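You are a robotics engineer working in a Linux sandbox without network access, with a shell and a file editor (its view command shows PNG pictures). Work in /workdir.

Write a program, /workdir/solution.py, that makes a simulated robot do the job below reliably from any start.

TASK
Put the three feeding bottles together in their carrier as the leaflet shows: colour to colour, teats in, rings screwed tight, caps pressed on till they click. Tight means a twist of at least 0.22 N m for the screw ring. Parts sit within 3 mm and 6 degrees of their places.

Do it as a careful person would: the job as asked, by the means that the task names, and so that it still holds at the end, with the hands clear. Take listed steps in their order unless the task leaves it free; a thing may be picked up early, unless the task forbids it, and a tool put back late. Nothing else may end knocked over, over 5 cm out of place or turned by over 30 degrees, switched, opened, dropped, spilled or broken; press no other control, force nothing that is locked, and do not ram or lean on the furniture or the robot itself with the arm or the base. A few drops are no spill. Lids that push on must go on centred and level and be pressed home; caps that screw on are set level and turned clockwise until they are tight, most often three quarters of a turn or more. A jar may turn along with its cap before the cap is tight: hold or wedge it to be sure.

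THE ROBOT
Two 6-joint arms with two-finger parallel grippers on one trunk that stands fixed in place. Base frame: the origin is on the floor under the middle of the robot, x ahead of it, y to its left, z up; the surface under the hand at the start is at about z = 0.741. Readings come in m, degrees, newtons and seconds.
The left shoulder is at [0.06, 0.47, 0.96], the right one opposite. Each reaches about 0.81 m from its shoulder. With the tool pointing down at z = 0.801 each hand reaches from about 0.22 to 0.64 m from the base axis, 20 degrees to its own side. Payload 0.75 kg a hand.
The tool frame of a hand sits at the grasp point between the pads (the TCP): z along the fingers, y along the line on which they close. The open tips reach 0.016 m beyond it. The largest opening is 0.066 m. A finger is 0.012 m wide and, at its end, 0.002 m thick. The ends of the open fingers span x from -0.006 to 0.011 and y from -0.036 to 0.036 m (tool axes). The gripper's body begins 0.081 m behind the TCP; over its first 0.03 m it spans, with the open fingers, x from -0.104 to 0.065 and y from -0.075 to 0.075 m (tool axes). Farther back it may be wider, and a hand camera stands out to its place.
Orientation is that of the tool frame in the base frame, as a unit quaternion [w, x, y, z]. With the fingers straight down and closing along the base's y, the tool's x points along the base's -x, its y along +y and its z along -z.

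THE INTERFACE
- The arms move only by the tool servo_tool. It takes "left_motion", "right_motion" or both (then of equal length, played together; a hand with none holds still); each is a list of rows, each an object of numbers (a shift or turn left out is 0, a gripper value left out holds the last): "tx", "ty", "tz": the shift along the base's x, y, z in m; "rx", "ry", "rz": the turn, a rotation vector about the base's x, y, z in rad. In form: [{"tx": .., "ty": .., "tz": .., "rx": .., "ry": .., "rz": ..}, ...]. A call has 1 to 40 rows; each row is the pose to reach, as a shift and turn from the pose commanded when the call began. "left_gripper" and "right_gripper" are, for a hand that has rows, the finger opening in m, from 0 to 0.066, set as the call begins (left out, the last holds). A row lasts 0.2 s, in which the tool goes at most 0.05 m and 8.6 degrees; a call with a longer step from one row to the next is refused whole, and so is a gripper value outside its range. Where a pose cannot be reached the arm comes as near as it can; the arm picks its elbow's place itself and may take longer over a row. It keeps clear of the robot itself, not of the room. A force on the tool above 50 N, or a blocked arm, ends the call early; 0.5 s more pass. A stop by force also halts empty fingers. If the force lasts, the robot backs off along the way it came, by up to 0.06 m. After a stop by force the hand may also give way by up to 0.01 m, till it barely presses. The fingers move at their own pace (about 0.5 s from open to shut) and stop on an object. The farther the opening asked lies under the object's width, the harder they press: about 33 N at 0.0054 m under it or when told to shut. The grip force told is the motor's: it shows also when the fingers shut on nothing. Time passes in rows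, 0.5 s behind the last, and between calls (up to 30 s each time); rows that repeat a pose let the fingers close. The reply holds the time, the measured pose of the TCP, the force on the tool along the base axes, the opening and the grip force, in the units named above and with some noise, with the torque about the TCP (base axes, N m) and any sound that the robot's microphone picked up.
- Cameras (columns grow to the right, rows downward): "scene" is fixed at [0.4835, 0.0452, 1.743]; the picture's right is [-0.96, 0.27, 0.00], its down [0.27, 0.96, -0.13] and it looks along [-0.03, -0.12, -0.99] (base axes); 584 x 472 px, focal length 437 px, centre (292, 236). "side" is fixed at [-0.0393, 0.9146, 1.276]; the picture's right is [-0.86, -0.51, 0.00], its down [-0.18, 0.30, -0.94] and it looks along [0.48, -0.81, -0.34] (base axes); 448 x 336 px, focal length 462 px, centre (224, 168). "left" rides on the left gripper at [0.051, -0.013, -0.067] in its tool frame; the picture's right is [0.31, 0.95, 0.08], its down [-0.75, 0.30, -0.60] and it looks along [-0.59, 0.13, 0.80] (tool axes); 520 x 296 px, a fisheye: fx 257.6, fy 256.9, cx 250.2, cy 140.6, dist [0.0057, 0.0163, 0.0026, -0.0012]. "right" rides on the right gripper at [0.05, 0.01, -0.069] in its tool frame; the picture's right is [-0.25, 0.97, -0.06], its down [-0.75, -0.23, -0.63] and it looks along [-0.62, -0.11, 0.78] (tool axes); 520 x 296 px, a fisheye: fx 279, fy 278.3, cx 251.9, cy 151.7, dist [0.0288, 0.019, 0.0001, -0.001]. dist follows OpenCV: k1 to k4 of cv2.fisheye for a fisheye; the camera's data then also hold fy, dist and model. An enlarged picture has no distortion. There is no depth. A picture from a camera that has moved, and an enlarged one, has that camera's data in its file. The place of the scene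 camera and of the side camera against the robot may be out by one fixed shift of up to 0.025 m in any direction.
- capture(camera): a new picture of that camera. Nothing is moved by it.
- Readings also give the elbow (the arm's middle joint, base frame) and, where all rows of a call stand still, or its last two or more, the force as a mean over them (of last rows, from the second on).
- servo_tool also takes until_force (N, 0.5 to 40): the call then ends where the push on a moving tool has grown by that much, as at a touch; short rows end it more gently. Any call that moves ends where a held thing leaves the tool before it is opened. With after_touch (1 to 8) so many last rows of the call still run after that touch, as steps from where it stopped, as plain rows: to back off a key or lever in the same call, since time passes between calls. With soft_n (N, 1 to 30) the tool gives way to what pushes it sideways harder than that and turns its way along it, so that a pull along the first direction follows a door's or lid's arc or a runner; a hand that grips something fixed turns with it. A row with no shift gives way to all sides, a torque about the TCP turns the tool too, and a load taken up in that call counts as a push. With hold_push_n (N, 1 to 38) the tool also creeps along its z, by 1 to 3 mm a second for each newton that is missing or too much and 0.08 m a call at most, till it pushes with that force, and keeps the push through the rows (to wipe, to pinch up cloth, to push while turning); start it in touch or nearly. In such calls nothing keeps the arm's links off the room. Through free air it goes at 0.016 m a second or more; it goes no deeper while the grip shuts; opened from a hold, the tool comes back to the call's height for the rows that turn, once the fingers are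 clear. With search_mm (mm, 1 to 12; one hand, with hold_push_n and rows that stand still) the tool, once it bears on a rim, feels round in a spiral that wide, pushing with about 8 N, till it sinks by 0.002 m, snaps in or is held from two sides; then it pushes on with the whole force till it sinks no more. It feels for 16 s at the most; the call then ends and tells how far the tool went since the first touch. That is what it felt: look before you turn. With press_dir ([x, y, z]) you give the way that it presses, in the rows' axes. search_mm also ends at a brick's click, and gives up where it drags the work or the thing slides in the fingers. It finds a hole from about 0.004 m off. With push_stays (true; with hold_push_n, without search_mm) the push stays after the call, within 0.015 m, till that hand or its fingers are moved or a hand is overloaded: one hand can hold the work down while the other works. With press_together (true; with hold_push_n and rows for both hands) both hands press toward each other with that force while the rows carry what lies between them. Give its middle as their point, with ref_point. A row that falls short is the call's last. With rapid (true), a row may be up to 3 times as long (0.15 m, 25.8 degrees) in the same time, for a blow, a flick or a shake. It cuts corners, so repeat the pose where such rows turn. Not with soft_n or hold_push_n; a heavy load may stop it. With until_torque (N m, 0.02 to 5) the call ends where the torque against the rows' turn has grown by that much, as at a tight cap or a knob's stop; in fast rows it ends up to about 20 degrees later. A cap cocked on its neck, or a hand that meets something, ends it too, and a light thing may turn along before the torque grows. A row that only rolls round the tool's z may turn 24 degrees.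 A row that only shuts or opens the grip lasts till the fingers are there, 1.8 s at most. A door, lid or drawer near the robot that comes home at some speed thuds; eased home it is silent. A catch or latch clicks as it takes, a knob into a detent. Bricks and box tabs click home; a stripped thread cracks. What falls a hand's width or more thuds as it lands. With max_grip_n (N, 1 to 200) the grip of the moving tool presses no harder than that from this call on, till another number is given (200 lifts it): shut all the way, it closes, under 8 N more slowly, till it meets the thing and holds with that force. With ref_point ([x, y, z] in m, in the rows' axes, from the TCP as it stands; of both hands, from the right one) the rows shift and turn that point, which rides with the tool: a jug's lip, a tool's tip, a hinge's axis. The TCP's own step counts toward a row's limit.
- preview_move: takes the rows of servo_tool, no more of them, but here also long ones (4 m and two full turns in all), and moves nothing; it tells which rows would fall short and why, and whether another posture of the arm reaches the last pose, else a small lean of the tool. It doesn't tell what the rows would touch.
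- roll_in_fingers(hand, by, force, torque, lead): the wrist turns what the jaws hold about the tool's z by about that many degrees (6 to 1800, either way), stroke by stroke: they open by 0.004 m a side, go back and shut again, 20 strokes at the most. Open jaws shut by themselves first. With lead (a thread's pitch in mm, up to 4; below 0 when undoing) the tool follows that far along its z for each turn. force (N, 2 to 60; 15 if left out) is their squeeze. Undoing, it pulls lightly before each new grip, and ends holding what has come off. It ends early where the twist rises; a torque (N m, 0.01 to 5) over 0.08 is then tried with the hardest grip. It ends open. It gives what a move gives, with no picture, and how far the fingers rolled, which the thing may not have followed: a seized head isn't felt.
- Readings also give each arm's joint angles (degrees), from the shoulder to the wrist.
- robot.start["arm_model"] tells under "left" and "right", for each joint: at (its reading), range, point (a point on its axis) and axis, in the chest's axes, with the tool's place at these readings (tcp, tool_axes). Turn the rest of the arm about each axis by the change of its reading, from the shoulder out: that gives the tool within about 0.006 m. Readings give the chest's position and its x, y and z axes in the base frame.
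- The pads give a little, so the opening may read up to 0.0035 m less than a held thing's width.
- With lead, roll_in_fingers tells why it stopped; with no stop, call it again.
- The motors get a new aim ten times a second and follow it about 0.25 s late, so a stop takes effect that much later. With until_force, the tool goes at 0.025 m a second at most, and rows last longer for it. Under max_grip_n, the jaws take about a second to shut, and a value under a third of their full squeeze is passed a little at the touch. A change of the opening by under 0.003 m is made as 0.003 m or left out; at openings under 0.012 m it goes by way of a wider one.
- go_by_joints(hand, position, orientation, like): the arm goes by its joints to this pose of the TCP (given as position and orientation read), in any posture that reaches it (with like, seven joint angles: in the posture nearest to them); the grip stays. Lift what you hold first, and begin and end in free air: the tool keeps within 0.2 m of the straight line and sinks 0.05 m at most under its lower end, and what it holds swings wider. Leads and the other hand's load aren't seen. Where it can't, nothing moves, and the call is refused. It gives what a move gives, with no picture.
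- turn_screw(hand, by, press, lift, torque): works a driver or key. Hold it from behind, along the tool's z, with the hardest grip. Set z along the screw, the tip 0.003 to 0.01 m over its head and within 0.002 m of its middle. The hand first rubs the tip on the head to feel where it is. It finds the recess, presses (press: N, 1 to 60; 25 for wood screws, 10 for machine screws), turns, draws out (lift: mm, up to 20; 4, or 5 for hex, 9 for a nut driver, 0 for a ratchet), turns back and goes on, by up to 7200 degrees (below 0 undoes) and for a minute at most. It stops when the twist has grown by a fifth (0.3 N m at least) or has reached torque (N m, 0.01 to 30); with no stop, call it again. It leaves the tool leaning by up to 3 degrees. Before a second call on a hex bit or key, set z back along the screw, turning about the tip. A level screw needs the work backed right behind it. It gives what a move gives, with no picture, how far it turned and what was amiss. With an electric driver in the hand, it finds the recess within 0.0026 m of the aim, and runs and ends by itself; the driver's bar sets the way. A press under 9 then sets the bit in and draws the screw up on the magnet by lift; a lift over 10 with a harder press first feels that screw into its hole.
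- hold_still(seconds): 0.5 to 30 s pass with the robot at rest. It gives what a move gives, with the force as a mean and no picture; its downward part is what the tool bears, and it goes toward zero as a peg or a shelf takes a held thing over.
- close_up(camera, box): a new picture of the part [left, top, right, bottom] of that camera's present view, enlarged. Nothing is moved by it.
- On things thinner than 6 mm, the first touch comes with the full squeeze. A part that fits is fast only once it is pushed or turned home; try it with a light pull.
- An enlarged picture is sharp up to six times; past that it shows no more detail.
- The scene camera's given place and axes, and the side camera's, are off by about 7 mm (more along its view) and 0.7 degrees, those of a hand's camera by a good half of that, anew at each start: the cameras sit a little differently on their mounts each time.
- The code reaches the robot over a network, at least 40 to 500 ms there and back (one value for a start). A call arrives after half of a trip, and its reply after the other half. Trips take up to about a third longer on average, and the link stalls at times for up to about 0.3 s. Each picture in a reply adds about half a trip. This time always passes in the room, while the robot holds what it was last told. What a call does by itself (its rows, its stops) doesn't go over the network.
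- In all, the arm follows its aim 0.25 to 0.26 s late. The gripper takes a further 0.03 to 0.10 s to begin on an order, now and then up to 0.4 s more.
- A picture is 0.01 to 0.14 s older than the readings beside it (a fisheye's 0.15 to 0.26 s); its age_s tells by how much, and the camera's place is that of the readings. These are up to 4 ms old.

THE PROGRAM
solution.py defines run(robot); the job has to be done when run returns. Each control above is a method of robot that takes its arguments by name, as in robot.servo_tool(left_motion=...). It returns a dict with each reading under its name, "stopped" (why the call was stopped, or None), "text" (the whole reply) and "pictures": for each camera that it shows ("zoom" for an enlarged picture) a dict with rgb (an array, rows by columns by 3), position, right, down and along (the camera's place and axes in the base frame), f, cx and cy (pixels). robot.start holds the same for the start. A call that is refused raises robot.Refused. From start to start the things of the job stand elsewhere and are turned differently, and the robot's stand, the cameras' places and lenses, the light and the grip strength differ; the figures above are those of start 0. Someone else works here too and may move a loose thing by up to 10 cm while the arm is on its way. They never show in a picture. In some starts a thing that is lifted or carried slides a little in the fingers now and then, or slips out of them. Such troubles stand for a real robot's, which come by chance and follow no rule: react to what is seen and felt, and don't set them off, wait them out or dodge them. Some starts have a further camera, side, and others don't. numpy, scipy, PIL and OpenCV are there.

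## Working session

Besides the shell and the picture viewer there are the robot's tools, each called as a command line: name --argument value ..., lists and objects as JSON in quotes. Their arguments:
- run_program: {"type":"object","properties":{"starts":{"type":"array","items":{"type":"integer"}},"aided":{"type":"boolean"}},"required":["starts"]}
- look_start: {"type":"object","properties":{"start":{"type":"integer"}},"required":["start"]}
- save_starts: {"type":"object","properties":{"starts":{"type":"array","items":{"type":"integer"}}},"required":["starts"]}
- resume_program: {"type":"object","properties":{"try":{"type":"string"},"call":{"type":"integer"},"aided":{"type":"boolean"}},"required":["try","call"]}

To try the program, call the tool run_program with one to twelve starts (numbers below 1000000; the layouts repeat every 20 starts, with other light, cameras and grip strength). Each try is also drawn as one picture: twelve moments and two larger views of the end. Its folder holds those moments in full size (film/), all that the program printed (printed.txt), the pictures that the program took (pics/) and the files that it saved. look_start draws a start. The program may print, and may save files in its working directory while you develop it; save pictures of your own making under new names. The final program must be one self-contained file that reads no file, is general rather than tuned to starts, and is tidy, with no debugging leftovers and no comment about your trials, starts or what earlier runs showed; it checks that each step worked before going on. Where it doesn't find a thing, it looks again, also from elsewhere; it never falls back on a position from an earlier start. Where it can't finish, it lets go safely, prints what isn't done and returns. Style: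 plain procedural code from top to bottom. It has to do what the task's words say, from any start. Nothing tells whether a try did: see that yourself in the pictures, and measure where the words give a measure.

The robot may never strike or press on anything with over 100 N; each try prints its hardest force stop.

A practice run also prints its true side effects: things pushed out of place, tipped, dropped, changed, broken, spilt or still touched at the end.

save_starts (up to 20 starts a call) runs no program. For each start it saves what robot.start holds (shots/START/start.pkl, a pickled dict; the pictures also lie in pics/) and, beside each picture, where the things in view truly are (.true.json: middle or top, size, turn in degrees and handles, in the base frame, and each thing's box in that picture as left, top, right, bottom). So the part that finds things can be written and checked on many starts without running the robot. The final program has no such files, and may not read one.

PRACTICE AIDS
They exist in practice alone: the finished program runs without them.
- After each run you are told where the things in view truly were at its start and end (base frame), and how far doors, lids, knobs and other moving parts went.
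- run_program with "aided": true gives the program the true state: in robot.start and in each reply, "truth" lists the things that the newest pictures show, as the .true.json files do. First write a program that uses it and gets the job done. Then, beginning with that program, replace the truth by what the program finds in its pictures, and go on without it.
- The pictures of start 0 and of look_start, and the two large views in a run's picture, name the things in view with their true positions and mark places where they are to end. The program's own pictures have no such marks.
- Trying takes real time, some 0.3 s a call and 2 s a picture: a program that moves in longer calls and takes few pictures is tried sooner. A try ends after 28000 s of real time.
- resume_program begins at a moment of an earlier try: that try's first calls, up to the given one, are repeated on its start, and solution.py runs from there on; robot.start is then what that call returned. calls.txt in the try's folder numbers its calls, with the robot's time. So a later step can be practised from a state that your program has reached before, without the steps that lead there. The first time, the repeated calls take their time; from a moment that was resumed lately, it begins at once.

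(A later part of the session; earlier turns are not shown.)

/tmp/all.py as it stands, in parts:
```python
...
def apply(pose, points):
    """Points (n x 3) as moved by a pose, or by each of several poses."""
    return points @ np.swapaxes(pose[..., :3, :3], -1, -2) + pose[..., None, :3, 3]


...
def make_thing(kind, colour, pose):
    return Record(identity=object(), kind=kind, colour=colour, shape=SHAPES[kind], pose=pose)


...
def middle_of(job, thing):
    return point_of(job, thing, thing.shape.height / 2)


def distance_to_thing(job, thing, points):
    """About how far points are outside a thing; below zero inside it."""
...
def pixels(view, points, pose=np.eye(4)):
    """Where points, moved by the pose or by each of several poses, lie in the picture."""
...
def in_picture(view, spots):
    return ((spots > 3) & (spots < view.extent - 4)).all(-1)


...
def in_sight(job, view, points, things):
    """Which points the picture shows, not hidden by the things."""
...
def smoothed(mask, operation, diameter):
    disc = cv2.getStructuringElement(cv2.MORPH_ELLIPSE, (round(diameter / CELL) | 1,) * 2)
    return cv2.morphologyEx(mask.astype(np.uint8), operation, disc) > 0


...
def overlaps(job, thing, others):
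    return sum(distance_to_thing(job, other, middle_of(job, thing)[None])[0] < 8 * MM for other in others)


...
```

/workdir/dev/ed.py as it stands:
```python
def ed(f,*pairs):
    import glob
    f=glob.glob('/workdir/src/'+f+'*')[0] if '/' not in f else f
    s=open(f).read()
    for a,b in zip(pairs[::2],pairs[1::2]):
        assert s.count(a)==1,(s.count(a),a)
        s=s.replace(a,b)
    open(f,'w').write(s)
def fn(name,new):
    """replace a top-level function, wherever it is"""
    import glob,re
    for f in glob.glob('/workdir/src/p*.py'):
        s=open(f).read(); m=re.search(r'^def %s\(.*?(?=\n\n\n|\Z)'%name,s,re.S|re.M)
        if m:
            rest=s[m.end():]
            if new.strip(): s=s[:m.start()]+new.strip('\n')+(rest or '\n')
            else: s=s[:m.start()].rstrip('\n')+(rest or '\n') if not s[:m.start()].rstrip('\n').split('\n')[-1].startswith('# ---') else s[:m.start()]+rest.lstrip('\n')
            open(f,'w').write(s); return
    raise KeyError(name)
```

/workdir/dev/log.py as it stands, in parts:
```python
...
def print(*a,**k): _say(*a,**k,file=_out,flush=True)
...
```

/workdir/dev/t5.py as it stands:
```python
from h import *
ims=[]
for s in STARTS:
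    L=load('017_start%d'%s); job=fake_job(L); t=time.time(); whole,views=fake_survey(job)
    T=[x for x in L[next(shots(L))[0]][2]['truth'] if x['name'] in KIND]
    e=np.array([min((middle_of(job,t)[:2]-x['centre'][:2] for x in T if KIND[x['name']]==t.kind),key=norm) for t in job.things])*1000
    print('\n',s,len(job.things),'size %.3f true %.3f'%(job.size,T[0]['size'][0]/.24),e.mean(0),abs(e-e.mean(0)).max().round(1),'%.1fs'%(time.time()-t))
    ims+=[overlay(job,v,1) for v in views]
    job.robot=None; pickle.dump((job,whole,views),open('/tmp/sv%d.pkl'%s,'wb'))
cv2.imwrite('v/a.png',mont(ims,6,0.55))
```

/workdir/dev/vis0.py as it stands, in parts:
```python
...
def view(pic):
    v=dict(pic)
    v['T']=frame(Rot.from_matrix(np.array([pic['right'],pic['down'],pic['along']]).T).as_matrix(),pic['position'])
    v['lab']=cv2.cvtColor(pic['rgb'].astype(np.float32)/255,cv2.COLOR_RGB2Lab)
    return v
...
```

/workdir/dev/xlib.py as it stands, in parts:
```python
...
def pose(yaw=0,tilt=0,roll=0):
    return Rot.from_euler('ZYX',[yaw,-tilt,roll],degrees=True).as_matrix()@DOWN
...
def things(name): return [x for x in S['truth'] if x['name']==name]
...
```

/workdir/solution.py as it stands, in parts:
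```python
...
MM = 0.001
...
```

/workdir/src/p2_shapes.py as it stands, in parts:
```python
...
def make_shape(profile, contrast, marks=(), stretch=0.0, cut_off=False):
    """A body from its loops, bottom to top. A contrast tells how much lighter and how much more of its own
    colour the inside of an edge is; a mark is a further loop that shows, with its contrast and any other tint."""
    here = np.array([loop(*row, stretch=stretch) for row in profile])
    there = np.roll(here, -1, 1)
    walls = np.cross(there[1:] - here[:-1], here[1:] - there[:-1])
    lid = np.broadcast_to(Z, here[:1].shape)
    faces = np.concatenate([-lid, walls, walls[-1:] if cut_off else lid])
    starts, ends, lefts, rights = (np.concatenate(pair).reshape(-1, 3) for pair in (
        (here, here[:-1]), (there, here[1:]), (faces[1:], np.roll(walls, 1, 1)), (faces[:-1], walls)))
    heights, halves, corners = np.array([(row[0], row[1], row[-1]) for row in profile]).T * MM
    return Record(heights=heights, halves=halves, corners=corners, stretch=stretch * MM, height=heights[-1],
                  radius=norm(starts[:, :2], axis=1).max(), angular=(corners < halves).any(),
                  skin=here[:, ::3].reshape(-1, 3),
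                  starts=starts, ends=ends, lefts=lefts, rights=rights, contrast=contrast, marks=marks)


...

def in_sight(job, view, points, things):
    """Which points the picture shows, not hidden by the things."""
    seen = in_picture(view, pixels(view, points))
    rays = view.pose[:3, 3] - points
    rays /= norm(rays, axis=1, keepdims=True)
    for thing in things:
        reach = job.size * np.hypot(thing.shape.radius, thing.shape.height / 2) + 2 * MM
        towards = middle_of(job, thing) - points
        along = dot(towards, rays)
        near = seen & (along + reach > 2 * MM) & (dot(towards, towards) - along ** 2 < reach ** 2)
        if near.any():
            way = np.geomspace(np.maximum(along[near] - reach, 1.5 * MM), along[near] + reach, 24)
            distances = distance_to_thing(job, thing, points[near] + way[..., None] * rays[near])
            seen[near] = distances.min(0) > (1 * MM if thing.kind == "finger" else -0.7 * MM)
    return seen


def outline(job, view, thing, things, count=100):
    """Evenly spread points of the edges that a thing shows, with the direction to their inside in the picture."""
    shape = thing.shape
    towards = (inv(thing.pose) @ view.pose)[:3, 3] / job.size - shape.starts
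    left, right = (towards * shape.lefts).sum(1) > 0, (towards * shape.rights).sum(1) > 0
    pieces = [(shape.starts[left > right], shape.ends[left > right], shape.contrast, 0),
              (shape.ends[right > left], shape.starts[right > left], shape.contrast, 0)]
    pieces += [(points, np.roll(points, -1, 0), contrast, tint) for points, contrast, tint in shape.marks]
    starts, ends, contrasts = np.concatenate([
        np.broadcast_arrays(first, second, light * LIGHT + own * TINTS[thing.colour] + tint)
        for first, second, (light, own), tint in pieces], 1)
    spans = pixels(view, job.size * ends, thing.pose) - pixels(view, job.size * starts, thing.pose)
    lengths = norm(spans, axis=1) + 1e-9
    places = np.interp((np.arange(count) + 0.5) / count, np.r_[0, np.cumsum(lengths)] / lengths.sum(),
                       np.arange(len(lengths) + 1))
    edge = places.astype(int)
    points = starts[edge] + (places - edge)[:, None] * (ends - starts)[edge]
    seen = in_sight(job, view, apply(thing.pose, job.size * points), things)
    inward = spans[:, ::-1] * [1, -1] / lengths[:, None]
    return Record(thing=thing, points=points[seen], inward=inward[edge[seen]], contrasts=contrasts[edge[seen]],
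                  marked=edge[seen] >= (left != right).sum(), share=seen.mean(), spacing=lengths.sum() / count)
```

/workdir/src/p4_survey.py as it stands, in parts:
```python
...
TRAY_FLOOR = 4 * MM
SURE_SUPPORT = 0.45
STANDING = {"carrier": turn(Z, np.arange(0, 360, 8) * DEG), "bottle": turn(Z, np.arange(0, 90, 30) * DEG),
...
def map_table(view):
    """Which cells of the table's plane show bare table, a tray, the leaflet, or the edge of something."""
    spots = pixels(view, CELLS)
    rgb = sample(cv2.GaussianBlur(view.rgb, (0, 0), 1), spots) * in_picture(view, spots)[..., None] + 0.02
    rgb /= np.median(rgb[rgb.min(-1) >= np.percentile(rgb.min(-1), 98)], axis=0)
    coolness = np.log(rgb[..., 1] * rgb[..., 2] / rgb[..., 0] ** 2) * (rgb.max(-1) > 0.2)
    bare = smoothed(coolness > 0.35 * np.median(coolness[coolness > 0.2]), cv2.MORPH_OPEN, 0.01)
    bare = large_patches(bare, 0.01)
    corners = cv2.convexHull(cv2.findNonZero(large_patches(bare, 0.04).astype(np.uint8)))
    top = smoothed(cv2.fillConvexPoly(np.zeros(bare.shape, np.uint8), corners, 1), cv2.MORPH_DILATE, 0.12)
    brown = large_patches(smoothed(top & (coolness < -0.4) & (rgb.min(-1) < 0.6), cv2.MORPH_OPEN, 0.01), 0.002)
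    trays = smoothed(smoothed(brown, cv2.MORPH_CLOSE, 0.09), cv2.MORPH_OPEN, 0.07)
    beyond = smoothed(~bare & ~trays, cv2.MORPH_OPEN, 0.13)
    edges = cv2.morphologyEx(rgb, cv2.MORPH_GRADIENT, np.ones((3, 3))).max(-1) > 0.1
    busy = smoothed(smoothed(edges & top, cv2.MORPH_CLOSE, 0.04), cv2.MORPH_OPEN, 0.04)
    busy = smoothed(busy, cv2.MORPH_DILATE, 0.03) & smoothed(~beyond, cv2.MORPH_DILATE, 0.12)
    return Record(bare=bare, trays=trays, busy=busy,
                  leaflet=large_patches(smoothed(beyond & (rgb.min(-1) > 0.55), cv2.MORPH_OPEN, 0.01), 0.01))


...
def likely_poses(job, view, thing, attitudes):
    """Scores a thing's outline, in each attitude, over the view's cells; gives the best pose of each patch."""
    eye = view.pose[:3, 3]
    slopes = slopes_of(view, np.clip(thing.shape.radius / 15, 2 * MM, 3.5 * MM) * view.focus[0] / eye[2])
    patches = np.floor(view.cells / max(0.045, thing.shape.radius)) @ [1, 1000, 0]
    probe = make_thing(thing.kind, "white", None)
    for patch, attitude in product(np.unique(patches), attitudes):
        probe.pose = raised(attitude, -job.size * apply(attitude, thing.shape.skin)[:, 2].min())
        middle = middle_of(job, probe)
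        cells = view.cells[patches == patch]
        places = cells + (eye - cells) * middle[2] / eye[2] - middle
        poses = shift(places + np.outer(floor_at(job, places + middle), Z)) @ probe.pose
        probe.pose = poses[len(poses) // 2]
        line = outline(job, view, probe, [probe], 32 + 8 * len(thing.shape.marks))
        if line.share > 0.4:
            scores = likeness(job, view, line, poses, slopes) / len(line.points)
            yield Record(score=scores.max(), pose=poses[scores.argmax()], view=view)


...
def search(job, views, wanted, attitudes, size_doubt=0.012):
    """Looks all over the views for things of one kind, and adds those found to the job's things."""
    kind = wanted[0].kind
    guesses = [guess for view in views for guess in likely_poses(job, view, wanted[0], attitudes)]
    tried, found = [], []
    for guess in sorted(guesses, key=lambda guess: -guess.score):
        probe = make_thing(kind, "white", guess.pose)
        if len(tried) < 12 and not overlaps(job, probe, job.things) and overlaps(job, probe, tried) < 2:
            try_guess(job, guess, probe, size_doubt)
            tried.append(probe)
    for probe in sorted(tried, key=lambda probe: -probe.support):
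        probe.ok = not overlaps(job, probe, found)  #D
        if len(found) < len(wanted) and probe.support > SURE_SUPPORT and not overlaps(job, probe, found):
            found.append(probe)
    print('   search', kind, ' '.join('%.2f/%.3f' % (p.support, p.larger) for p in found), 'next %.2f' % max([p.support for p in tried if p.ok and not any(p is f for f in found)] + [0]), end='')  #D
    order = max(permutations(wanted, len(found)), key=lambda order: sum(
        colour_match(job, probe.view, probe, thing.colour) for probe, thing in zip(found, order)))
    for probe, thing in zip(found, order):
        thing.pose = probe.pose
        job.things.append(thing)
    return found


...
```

View /workdir/v/a.png

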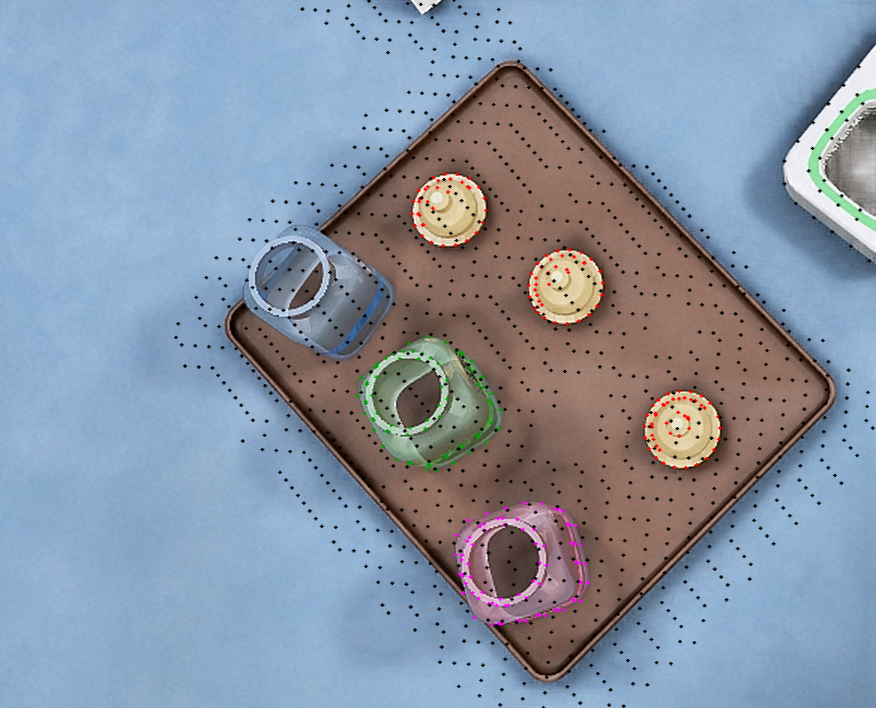

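```bash
cd /workdir && python3 - <<'E'
import sys; sys.path.insert(0,'dev')
from ed import *
ed('p4','''        if len(tried) < 12 and not overlaps(job, probe, job.things) and overlaps(job, probe, tried) < 2:
''','''        certain = [other for other in tried if other.support > SURE_SUPPORT + 0.2]
        if len(certain) == len(wanted) or len(tried) == 45:
            break
        if not overlaps(job, probe, job.things + certain) and overlaps(job, probe, tried) < 3:
''',"'%.2f/%.3f' % (p.support, p.larger)","'%.2f#%d' % (p.support, tried.index(p))","print('   search', kind,","print('  ', kind,")
E
python3 dev/t5.py | tr -d '\n' | sed 's/s   ring/\nring/g'
```

```text
   ring 0.87#0 0.79#1 0.78#2 next 0.00   carrier 0.93#0 next 0.00   teat 0.67#0 0.64#1 0.63#5 next 0.42   bottle 0.81#11 0.76#2 0.73#14 next 0.45   cap 0.75#1 0.70#2 0.68#0 next 0.00 100 13 size 0.952 true 0.954 [-21.11 -19.6 ] 4.0 9.1
ring 0.87#2 0.83#0 0.80#1 next 0.00   carrier 0.92#0 next 0.00   teat 0.67#2 0.67#0 0.64#1 next 0.40   bottle 0.85#0 0.80#3 0.79#1 next 0.34   cap 0.89#0 0.83#2 0.81#1 next 0.00 101 13 size 0.994 true 0.992 [ 6.96 -7.41] 1.6 8.9
ring 0.84#0 0.82#1 0.81#2 next 0.00   carrier 0.93#0 next 0.00   teat 0.68#0 0.67#2 0.65#1 next 0.00   bottle 0.83#7 0.81#2 0.81#1 next 0.32   cap 0.85#2 0.84#0 0.77#1 next 0.00 102 13 size 1.020 true 1.038 [10.91  5.33] 5.9 7.7
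ring 0.83#1 0.80#2 0.80#0 next 0.00   carrier 0.91#0 next 0.00   teat 0.68#1 0.68#2 0.67#0 next 0.00   bottle 0.84#8 0.78#6 0.77#1 next 0.39   cap 0.87#1 0.84#0 0.82#2 next 0.00 103 13 size 0.991 true 1.012 [15.08 -1.7 ] 7.4 7.4
ring 0.82#0 0.80#2 0.80#1 next 0.00   carrier 0.91#0 next 0.00   teat 0.59#0 0.59#18 0.57#4 next 0.36   bottle 0.77#2 0.76#3 0.73#0 next 0.44   cap 0.83#2 0.81#1 0.77#0 next 0.00 104 13 size 1.063 true 1.067 [11.72  4.86] 1.8 8.1
ring 0.80#2 0.80#1 0.79#0 next 0.00   carrier 0.94#0 next 0.00   teat 0.62#7 0.61#40 0.55#2 next 0.38   bottle 0.83#2 0.81#1 0.79#0 next 0.00   cap 0.86#0 0.82#2 0.79#1 next 0.00 105 13 size 0.987 true 1.000 [ 9.37 -7.93] 4.5 8.4
ring 0.81#1 0.78#2 0.77#0 next 0.00   carrier 0.91#0 next 0.00   teat 0.70#1 0.68#0 0.67#2 next 0.00   bottle 0.82#0 0.82#6 0.81#1 next 0.31   cap 0.88#0 0.84#1 0.79#2 next 0.00 106 13 size 0.937 true 0.967 [-21.34 -14.32] 8.5 7.7
ring 0.85#2 0.81#0 0.80#1 next 0.00   carrier 0.92#0 next 0.00   teat 0.67#0 0.64#6 0.60#4 next 0.42   bottle 0.81#3 0.79#0 0.78#9 next 0.34   cap 0.84#0 0.78#1 0.77#2 next 0.00 107 13 size 1.053 true 1.054 [-12.3   -9.33] 4.5 8.0
ring 0.86#2 0.86#0 0.80#1 next 0.00   carrier 0.94#0 next 0.00   teat 0.69#1 0.66#0 0.61#2 next 0.42   bottle 0.77#0 0.76#1 0.70#5 next 0.38   cap 0.83#2 0.81#1 0.76#0 next 0.00 108 13 size 0.910 true 0.933 [-14.46  -0.64] 9.1 8.2
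ring 0.81#1 0.80#2 0.77#0 next 0.00   carrier 0.90#0 next 0.00   teat 0.75#0 0.68#2 0.67#1 next 0.00   bottle 0.84#1 0.79#4 0.71#7 next 0.42   cap 0.88#1 0.84#2 0.83#0 next 0.00 109 13 size 0.955 true 0.963 [ 6.09 20.48] 3.3 7.4
ring 0.83#0 0.82#1 0.80#2 next 0.00   carrier 0.91#0 next 0.00   teat 0.68#3 0.64#0 0.61#2 next 0.38   bottle 0.77#2 0.75#0 0.74#1 next 0.00   cap 0.74#0 0.72#2 0.72#1 next 0.00 110 13 size 0.964 true 0.987 [-9.71 -6.61] 5.9 7.6
ring 0.86#0 0.85#1 0.85#2 next 0.00   carrier 0.91#0 next 0.00   teat 0.68#2 0.66#0 0.66#1 next 0.00   bottle 0.79#1 0.79#0 0.77#2 next 0.00   cap 0.87#1 0.86#0 next 0.29 16 12 size 1.031 true 1.038 [-19.08  -3.38] 1.4 8.3s
```

```bash
cd /workdir && python3 - <<'E'
import sys; sys.path.insert(0,'dev')
from ed import *
fn('in_sight','''
def unblocked(job, points, rays, things):
    """Which of the rays from the points pass all the things."""
    free = np.ones(len(points), bool)
    for thing in things:
        reach = job.size * np.hypot(thing.shape.radius, thing.shape.height / 2) + 2 * MM
        towards = middle_of(job, thing) - points
        along = dot(towards, rays)
        near = free & (along + reach > 2 * MM) & (dot(towards, towards) - along ** 2 < reach ** 2)
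        if near.any():
            way = np.geomspace(np.maximum(along[near] - reach, 1.5 * MM), along[near] + reach, 24)
            distances = distance_to_thing(job, thing, points[near] + way[..., None] * rays[near])
            free[near] = distances.min(0) > (1 * MM if thing.kind == "finger" else -0.7 * MM)
    return free
''')
ed('p2','''    seen = in_sight(job, view, apply(thing.pose, job.size * points), things)
''','''    marked = edge >= (left != right).sum()
    placed = apply(thing.pose, job.size * points)
    rays = (view.pose[:3, 3] - placed) / norm(view.pose[:3, 3] - placed, axis=1, keepdims=True)
    distinct = marked | unblocked(job, placed, -rays, [thing])
    seen = distinct & in_picture(view, pixels(view, placed))
    seen[seen] = unblocked(job, placed[seen], rays[seen], things)
''','marked=edge[seen] >= (left != right).sum(), share=seen.mean(),','marked=marked[seen], share=seen.sum() / max(distinct.sum(), 1),',
'''    return Record(heights=''','''    dense = np.linspace(starts, ends, 30).reshape(-1, 3)
    skin = dense[np.unique(np.round(dense / (6 * MM)), axis=0, return_index=True)[1]]
    return Record(heights=''','skin=here[:, ::3].reshape(-1, 3),\n                  ','skin=skin, ')
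ed('p4','probe = make_thing(thing.kind, "white", None)','probe = make_thing(thing.kind, PLAIN.get(thing.kind, "white"), None)','make_thing(kind, "white", guess.pose)','make_thing(kind, PLAIN.get(kind, "white"), guess.pose)','SURE_SUPPORT = 0.45','SURE_SUPPORT = 0.5\nPLAIN = {"teat": "yellow", "carrier": "white"}',
'''    trays = smoothed(smoothed(brown, cv2.MORPH_CLOSE, 0.09), cv2.MORPH_OPEN, 0.07)
''','''    trays = np.zeros(bare.shape, np.uint8)
    for border in cv2.findContours(smoothed(brown, cv2.MORPH_CLOSE, 0.07).astype(np.uint8),
                                   cv2.RETR_EXTERNAL, cv2.CHAIN_APPROX_SIMPLE)[0]:
        cv2.fillConvexPoly(trays, np.round(cv2.boxPoints(cv2.minAreaRect(border))).astype(np.int32), 1)
    trays = trays > 0
''')
E
python3 dev/t5.py | tr -d '\n' | sed 's/s   ring/\nring/g' | sed 's/.*teat/teat/' | cut -c1-150; cat dev/e7.py dev/e8.py; grep -n "def " -A14 dev/xmot.py | sed -n '/def screw\|def strok\|def press\|def push/,$p' | head -50
```

```text
teat 0.98#1 0.98#0 0.96#2 next 0.00   bottle 0.77#11 0.76#2 0.74#14 next 0.41   cap 0.75#1 0.75#0 0.70#10 next 0.34 100 13 size 0.952 true 0.954 [-21.
teat 0.98#0 0.97#2 0.92#1 next 0.00   bottle 0.86#0 0.81#6 0.79#2 next 0.32   cap 0.87#0 0.83#2 0.71#1 next 0.00 101 13 size 0.994 true 0.992 [ 6.82 -
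teat 0.99#2 0.99#0 0.98#1 next 0.00   bottle 0.84#4 0.81#1 0.79#0 next 0.31   cap 0.84#0 0.84#2 0.77#1 next 0.00 102 13 size 1.020 true 1.038 [10.74  
teat 0.94#0 0.90#1 0.90#2 next 0.00   bottle 0.86#4 0.80#3 0.79#5 next 0.30   cap 0.88#1 0.85#0 0.85#2 next 0.00 103 13 size 0.991 true 1.012 [14.92 -
teat 0.99#2 0.99#1 0.99#0 next 0.00   bottle 0.80#6 0.75#5 0.75#0 next 0.43   cap 0.81#2 0.80#1 0.77#0 next 0.00 104 13 size 1.063 true 1.067 [11.78  
teat 0.99#2 0.99#1 0.98#0 next 0.00   bottle 0.83#2 0.82#1 0.80#0 next 0.00   cap 0.85#0 0.81#2 0.78#1 next 0.00 105 13 size 0.987 true 1.000 [ 9.56 -
teat 0.98#1 0.96#2 0.92#0 next 0.00   bottle 0.85#0 0.84#5 0.84#1 next 0.30   cap 0.88#0 0.84#1 0.79#3 next 0.48 106 13 size 0.937 true 0.967 [-21.52 
teat 0.99#0 0.99#2 0.98#1 next 0.00   bottle 0.82#1 0.81#0 0.78#7 next 0.32   cap 0.83#0 0.77#2 0.77#1 next 0.00 107 13 size 1.053 true 1.054 [-12.37 
teat 0.99#0 0.98#1 0.98#2 next 0.00   bottle 0.79#1 0.79#0 0.73#4 next 0.34   cap 0.82#2 0.77#1 0.76#0 next 0.00 108 13 size 0.910 true 0.933 [-14.46 
teat 0.93#0 0.90#2 0.88#1 next 0.00   bottle 0.85#0 0.80#4 0.70#5 next 0.35   cap 0.88#1 0.83#0 0.82#2 next 0.00 109 13 size 0.955 true 0.963 [ 6.04 2
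teat 0.99#2 0.98#1 0.97#0 next 0.00   bottle 0.81#1 0.79#2 0.78#0 next 0.00   cap 0.73#1 0.72#2 0.70#0 next 0.00 110 13 size 0.964 true 0.987 [-9.79 -
teat 0.99#1 0.95#2 0.95#0 next 0.00   bottle 0.82#1 0.81#0 0.78#2 next 0.00   cap 0.87#0 0.85#1 next 0.25 16 12 size 1.031 true 1.038 [-19.1   -3.34] 
def short(b):
    print('      ',[(n[-5:],x['centre'],x['yaw'],x['tilt']) for n in('screw ring','feeding bottle','bottle carrier') for x in[near(n,b)]])
def main(robot):
    h='right'; b=np.array([0.336,-0.115])
    jaw(h,0.062); T=tool(h); c=near('screw ring',b)['centre']
    go(h,at([c[0],c[1],c[2]+0.008],-10),at([c[0],c[1],c[2]+0.014],100)); go(h,at([c[0],c[1],c[2]+0.007],100)); jaw(h,0); short(b)
    for a in [30]*3+[8]*14:
        r=rel(h,[0,0,0],[0,0,-np.radians(a)],hold=2,hold_push_n=15); state(h,'turn'); short(b)
        if r['stopped'] or abs(r['right_torque'][2])>0.5: break
    call('hold_still',seconds=1); state(h,'hold');  call('hold_still',seconds=1); state(h,'hold'); print(S['r']['text'][:500])
    jaw(h,0.062); short(b); go(h,up(tool(h),0.06),step=0.015); zoom(T[:3,3]); short(b)
    print('\n'*30+' '*2000)
s=0.229/0.24
def gp(p,yaw,tilt,g=(0.002,0,0.009)): return at(p,yaw,tilt)@frame(p=-np.array(g))
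def down(h,T,zs=(0.04,0.015,0),**kw):
    for z in zs: go(h,up(T,z),step=0.007,**kw)
def short(b):
    print('      ',[(n[-5:],x['centre'],x['tilt'],x['foot_top_z']) for n in('teat cap','screw ring','feeding bottle') for x in[near(n,b)]])
def main(robot):
    h='right'; b=np.array([0.337,-0.115])
    T=gp([0.459,-0.381,0.745+0.012],-20,0,(0,0,0.009))
    go(h,up(tool(h),0.02),up(T,0.14),grip=0.066); down(h,T,(0.05,0.02,0)); snap(h)
    jaw(h,0.0); short(T[:2,3])
    T2=gp([b[0],b[1],0.853+0.012],60,0,(0,0,0.009))
    go(h,up(T,0.16),up(T2,0.06),step=0.03); T=T2; snap(h)
    down(h,T,(0.03,0.012,0.004)); snap(h); short(b); zoom(T[:3,3])
    for f in(4,8,12,16,20,25,30):
        r=rel(h,[0,0,0],hold=6,hold_push_n=f); state(h,'push %d'%f); short(b)
        if f==4: zoom(T[:3,3])
        if 'click' in r['text']: print({k:v for k,v in r.items() if not k.startswith(('left','right','truth','text','chest'))}); break
    snap(h); zoom(T[:3,3])
    rel(h,[0,0,0],hold=6,hold_push_n=1); state(h,'ease'); short(b)
    for k in range(3): rel(h,[0,0,0.01],step=0.003,hold=2); state(h,'pull'); short(b)
    print('\n'*30+' '*2000)
```

```bash
cd /workdir; wc -l src/*.py dev/*.py; cat src/p1_base.py
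```

```text
   225 src/p1_base.py
   180 src/p2_shapes.py
   123 src/p3_fit.py
   145 src/p4_survey.py
    88 src/p5_calib.py
    18 dev/a1.py
     6 dev/a10.py
     9 dev/a2.py
     6 dev/a3.py
    31 dev/a4.py
    65 dev/a5.py
    28 dev/a6.py
     9 dev/a7.py
    12 dev/a8.py
    21 dev/a9.py
    33 dev/c1.py
     9 dev/common.py
    31 dev/e1.py
    50 dev/e2.py
    54 dev/e3.py
    43 dev/e4.py
    15 dev/e5.py
    24 dev/e6.py
    12 dev/e7.py
    22 dev/e8.py
    19 dev/ed.py
    38 dev/h.py
    26 dev/kin.py
    19 dev/log.py
    15 dev/mont.py
     9 dev/t1.py
    12 dev/t10.py
    29 dev/t2.py
    14 dev/t3.py
    11 dev/t4.py
    10 dev/t5.py
    24 dev/t6.py
    19 dev/t6x.py
    16 dev/t7.py
    37 dev/t8.py
    29 dev/t9.py
   130 dev/vis0.py
    56 dev/vis1.py
    44 dev/xlib.py
    53 dev/xmot.py
  1869 total
"""Puts three feeding bottles together in their carrier: bottles, teats, screw rings, caps.

Poses are 4 x 4 matrices in the table's frame: the base's axes, with heights counted from the table top.
Where the arms and cameras truly stand in that frame is measured from the pictures.
"""

from itertools import permutations, product
from types import SimpleNamespace as Record

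import cv2
import numpy as np
from numpy.linalg import inv, norm
from scipy.spatial.transform import Rotation

X, Y, Z = np.eye(3)
MM = 0.001
DEG = np.pi / 180
ROUGH_BASE = -0.741 * Z

# The joints: how far each trails its command, how well the force reading tells that, and its sag per m of reach.
JOINTS = [0, 1, 3, 4, 5, 6]
JOINT_LAG = np.array([0.14, 0.78, 0.38, 0.13, 0.18, 0.19]) * DEG
JOINT_LAG_DOUBT = np.array([0.4, 0.35, 0.25, 0.2, 0.2, 0.5]) * DEG
JOINT_REVERSAL = np.array([0.04, 0.12, 0.1, 0.1, 0.1, 0.1]) * DEG
JOINT_SAG = np.array([0.0, -2.4, -0.7, 0.0, 0.0, 0.0]) * DEG
JOINT_STIFFNESS = np.array([80.0, 90.0, 90.0, 40.0, 40.0, 15.0])


# ---------------------------------------------------------------- poses

def shift(offset):
    """The pose (or poses) that shifts by the offset."""
    offset = np.asarray(offset, float)
    pose = np.tile(np.eye(4), offset.shape[:-1] + (1, 1))
    pose[..., :3, 3] = offset
    return pose


def turn(axis, angle=1.0):
    """The pose (or poses) that turns by the rotation vector axis * angle."""
    vector = np.asarray(angle, float)[..., None] * axis
    pose = shift(np.zeros(vector.shape))
    pose[..., :3, :3] = Rotation.from_rotvec(vector.reshape(-1, 3)).as_matrix().reshape(vector.shape + (3,))
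    return pose


def twist(six):
    return shift(six[..., :3]) @ turn(six[..., 3:])


def untwist(pose):
    return np.concatenate([pose[..., :3, 3], Rotation.from_matrix(pose[..., :3, :3]).as_rotvec()], -1)


def apply(pose, points):
    """Points (n x 3) as moved by a pose, or by each of several poses."""
    return points @ np.swapaxes(pose[..., :3, :3], -1, -2) + pose[..., None, :3, 3]


def raised(pose, height):
    return shift(height * Z) @ pose


def lean(pose):
    """The angle between a pose's z axis and the vertical."""
    return np.arccos(np.clip(pose[..., 2, 2], -1, 1))


def bearing(vector):
    return np.arctan2(vector[..., 1], vector[..., 0])


def dot(first, second):
    return np.einsum("...i,...i", first, second)


def grid(*values):
    """Every combination of the values, as one flat array for each argument."""
    return [axis.ravel() for axis in np.meshgrid(*values, indexing="ij")]


# ---------------------------------------------------------------- arms

def read_pose(reading, side):
    pose = shift(reading[side + "_position"])
    pose[:3, :3] = Rotation.from_quat(np.roll(reading[side + "_orientation"], -1)).as_matrix()
    return pose


def told_camera_pose(picture):
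    pose = shift(picture["position"])
    axes = np.column_stack([picture["right"], picture["down"], picture["along"]])
    pose[:3, :3] = Rotation.from_matrix(axes).as_matrix()
    return pose


def make_arm(start, side):
    """An arm's measures. Its errors are: six joint offsets, the base's shift, the camera's shift and turn."""
    model = start["arm_model"][side]
    _, shoulder, elbow, _, wrist, _ = np.array(model["point"])[JOINTS]
    upper = elbow - shoulder
    outward = turn(Z, bearing(wrist - shoulder))[:3, 0]
    return Record(
        side=side, shoulder=shoulder + start["chest position"],
        upper=norm(upper), fore=norm(wrist - elbow), hand=norm(model["tcp"] - wrist),
        crook=np.arctan2(upper @ outward, upper[2]) - model["at"][1] * DEG,
        limits=np.array(model["range"])[JOINTS] * DEG,
        mount=inv(read_pose(start, side)) @ told_camera_pose(start["pictures"][side]),
        errors=np.zeros(15), lagging=np.zeros(6), held=None, hold=None, parked=False)


def forward(arm, joints):
    q = np.moveaxis(joints, -1, 0)
    return (shift(arm.shoulder) @ turn(Z, q[0]) @ turn(Y, q[1] + arm.crook) @ shift(arm.upper * Z)
            @ turn(Y, q[2] - arm.crook) @ shift(arm.fore * Z)
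            @ turn(Z, q[3]) @ turn(Y, q[4]) @ turn(Z, q[5]) @ shift(arm.hand * Z))


def backward(arm, pose):
    wrist = pose[..., :3, 3] - arm.hand * pose[..., :3, 2] - arm.shoulder
    cosine = ((wrist ** 2).sum(-1) - arm.upper ** 2 - arm.fore ** 2) / (2 * arm.upper * arm.fore)
    bend = np.arccos(np.clip(cosine, -1, np.cos(6 * DEG)))
    pitch = (np.arctan2(norm(wrist[..., :2], axis=-1), wrist[..., 2])
             - np.arctan2(arm.fore * np.sin(bend), arm.upper + arm.fore * np.cos(bend)))
    rest = inv(turn(Z, bearing(wrist)) @ turn(Y, pitch + bend)) @ pose
    return np.stack([bearing(wrist), pitch - arm.crook, bend + arm.crook, bearing(rest[..., :3, 2]),
                     lean(rest), np.arctan2(rest[..., 2, 1], -rest[..., 2, 0])], -1)


def true_pose(arm, joints):
    """Where the tool truly is at these joint readings."""
    return shift(ROUGH_BASE + arm.errors[6:9]) @ forward(arm, joints + arm.errors[:6])


def joints_for(arm, pose):
    """The joint readings at which the tool truly has this pose."""
    return backward(arm, shift(-ROUGH_BASE - arm.errors[6:9]) @ pose) - arm.errors[:6]


def joints_now(job, arm):
    return backward(arm, read_pose(job.reading, arm.side))


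def tool_now(job, arm):
    return true_pose(arm, joints_now(job, arm))


def gap_now(job, arm):
    return job.reading[arm.side + "_finger_gap"]


def strain(arm, pose):
    """How awkward a tool pose is: 0 when easy, 1 with the arm nearly straight, infinite out of reach."""
    joints = joints_for(arm, pose)
    bend = joints[..., 2] - arm.crook
    within = ((joints > arm.limits[:, 0] + 3 * DEG) & (joints < arm.limits[:, 1] - 3 * DEG)).all(-1)
    usable = within & (bend > 22 * DEG) & (bend < 152 * DEG) & (joints[..., 4] > 15 * DEG)
    return np.where(usable, np.clip((62 * DEG - bend) / (40 * DEG), 0, 1) ** 2, np.inf)


# ---------------------------------------------------------------- moving

def servo(job, arm, steps, gap=None, **options):
    """One servo_tool call; each step is a shift and a rotation vector from the commanded pose."""
    names = ("tx", "ty", "tz", "rx", "ry", "rz")
    options[arm.side + "_motion"] = [dict(zip(names, map(float, step))) for step in steps]
    if gap is not None:
        options[arm.side + "_gripper"] = float(gap)
    job.reading = job.robot.servo_tool(**options)
    arm.parked = False
    if arm.held:
        arm.held.pose = tool_now(job, arm) @ arm.hold
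    return job.reading


def command_lead(job, arm, joints):
    """How far the joints' command is ahead of them, from their last movement and the motors' torque."""
    force = job.reading.get(arm.side + "_mean force", job.reading[arm.side + "_wrist_force"])
    wrench = np.concatenate([force, job.reading[arm.side + "_torque"]])
    wrist = forward(arm, joints + 1e-5 * np.eye(7, 6)) @ shift(-arm.hand * Z)
    felt = -(steps_from(wrist[6], wrist[:6]) / 1e-5) @ wrench / JOINT_STIFFNESS
    return np.clip(arm.lagging * JOINT_LAG, felt - JOINT_LAG_DOUBT, felt + JOINT_LAG_DOUBT)


def steps_from(origin, poses):
    """Shifts and rotation vectors, in base axes, that lead from one pose to others."""
    steps = untwist(poses @ inv(origin))
    steps[..., :3] = poses[..., :3, 3] - origin[..., :3, 3]
    return steps


def path_through(arm, corners, pace):
    """Tool poses along straight lines through the corners, one a row, easing in and out."""
    corners = np.array(corners)
    joints = joints_for(arm, corners)
    legs = steps_from(corners[:-1], corners[1:])
    swing = np.maximum(norm(legs[:, 3:], axis=1), abs(np.diff(joints[:, 5])))
    marks = np.cumsum(np.r_[0, np.maximum(norm(legs[:, :3], axis=1), 0.28 * swing) + 1e-6])
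    way = [marks[-1]]
    while way[0] > 0:
        way.insert(0, way[0] - min(pace, 1 * MM + 1.2 * (marks[-1] - way[0]), 8 * MM + 0.5 * way[0]))
    between = np.column_stack([np.interp(way[1:], marks, column) for column in np.c_[joints, corners[:, :3, 3]].T])
    path = true_pose(arm, between[:, :6])
    path[:, :3, 3] = between[:, 6:]
    return path


def move(job, arm, goals, pace=0.04, **options):
    """Takes the tool through the goals, leading each joint by its lag. False if the move was stopped."""
    joints = joints_now(job, arm)
    commands = [joints + command_lead(job, arm, joints)]
    for target in joints_for(arm, path_through(arm, [true_pose(arm, joints), *goals], pace)):
        arm.lagging = np.clip(arm.lagging + (target - joints) / JOINT_REVERSAL, -1, 1)
        joints = target
        command = target + arm.lagging * JOINT_LAG
        step = steps_from(forward(arm, commands[-1]), forward(arm, command))
        rows = int(max(norm(step[:3]) / 0.047, norm(step[3:]) / (8.3 * DEG))) + 1
        commands.extend(np.linspace(commands[-1], command, rows + 1)[1:])
    commands = np.array(commands + commands[-1:])
    wrists = (forward(arm, commands) @ shift(-arm.hand * Z))[:, :2, 3] - arm.shoulder[:2]
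    poses = forward(arm, commands + np.outer(norm(wrists, axis=1), JOINT_SAG))
    for first in range(0, len(poses) - 1, 40):
        if servo(job, arm, steps_from(poses[first], poses[first + 1:first + 41]), **options)["stopped"]:
            return False
    return True
```

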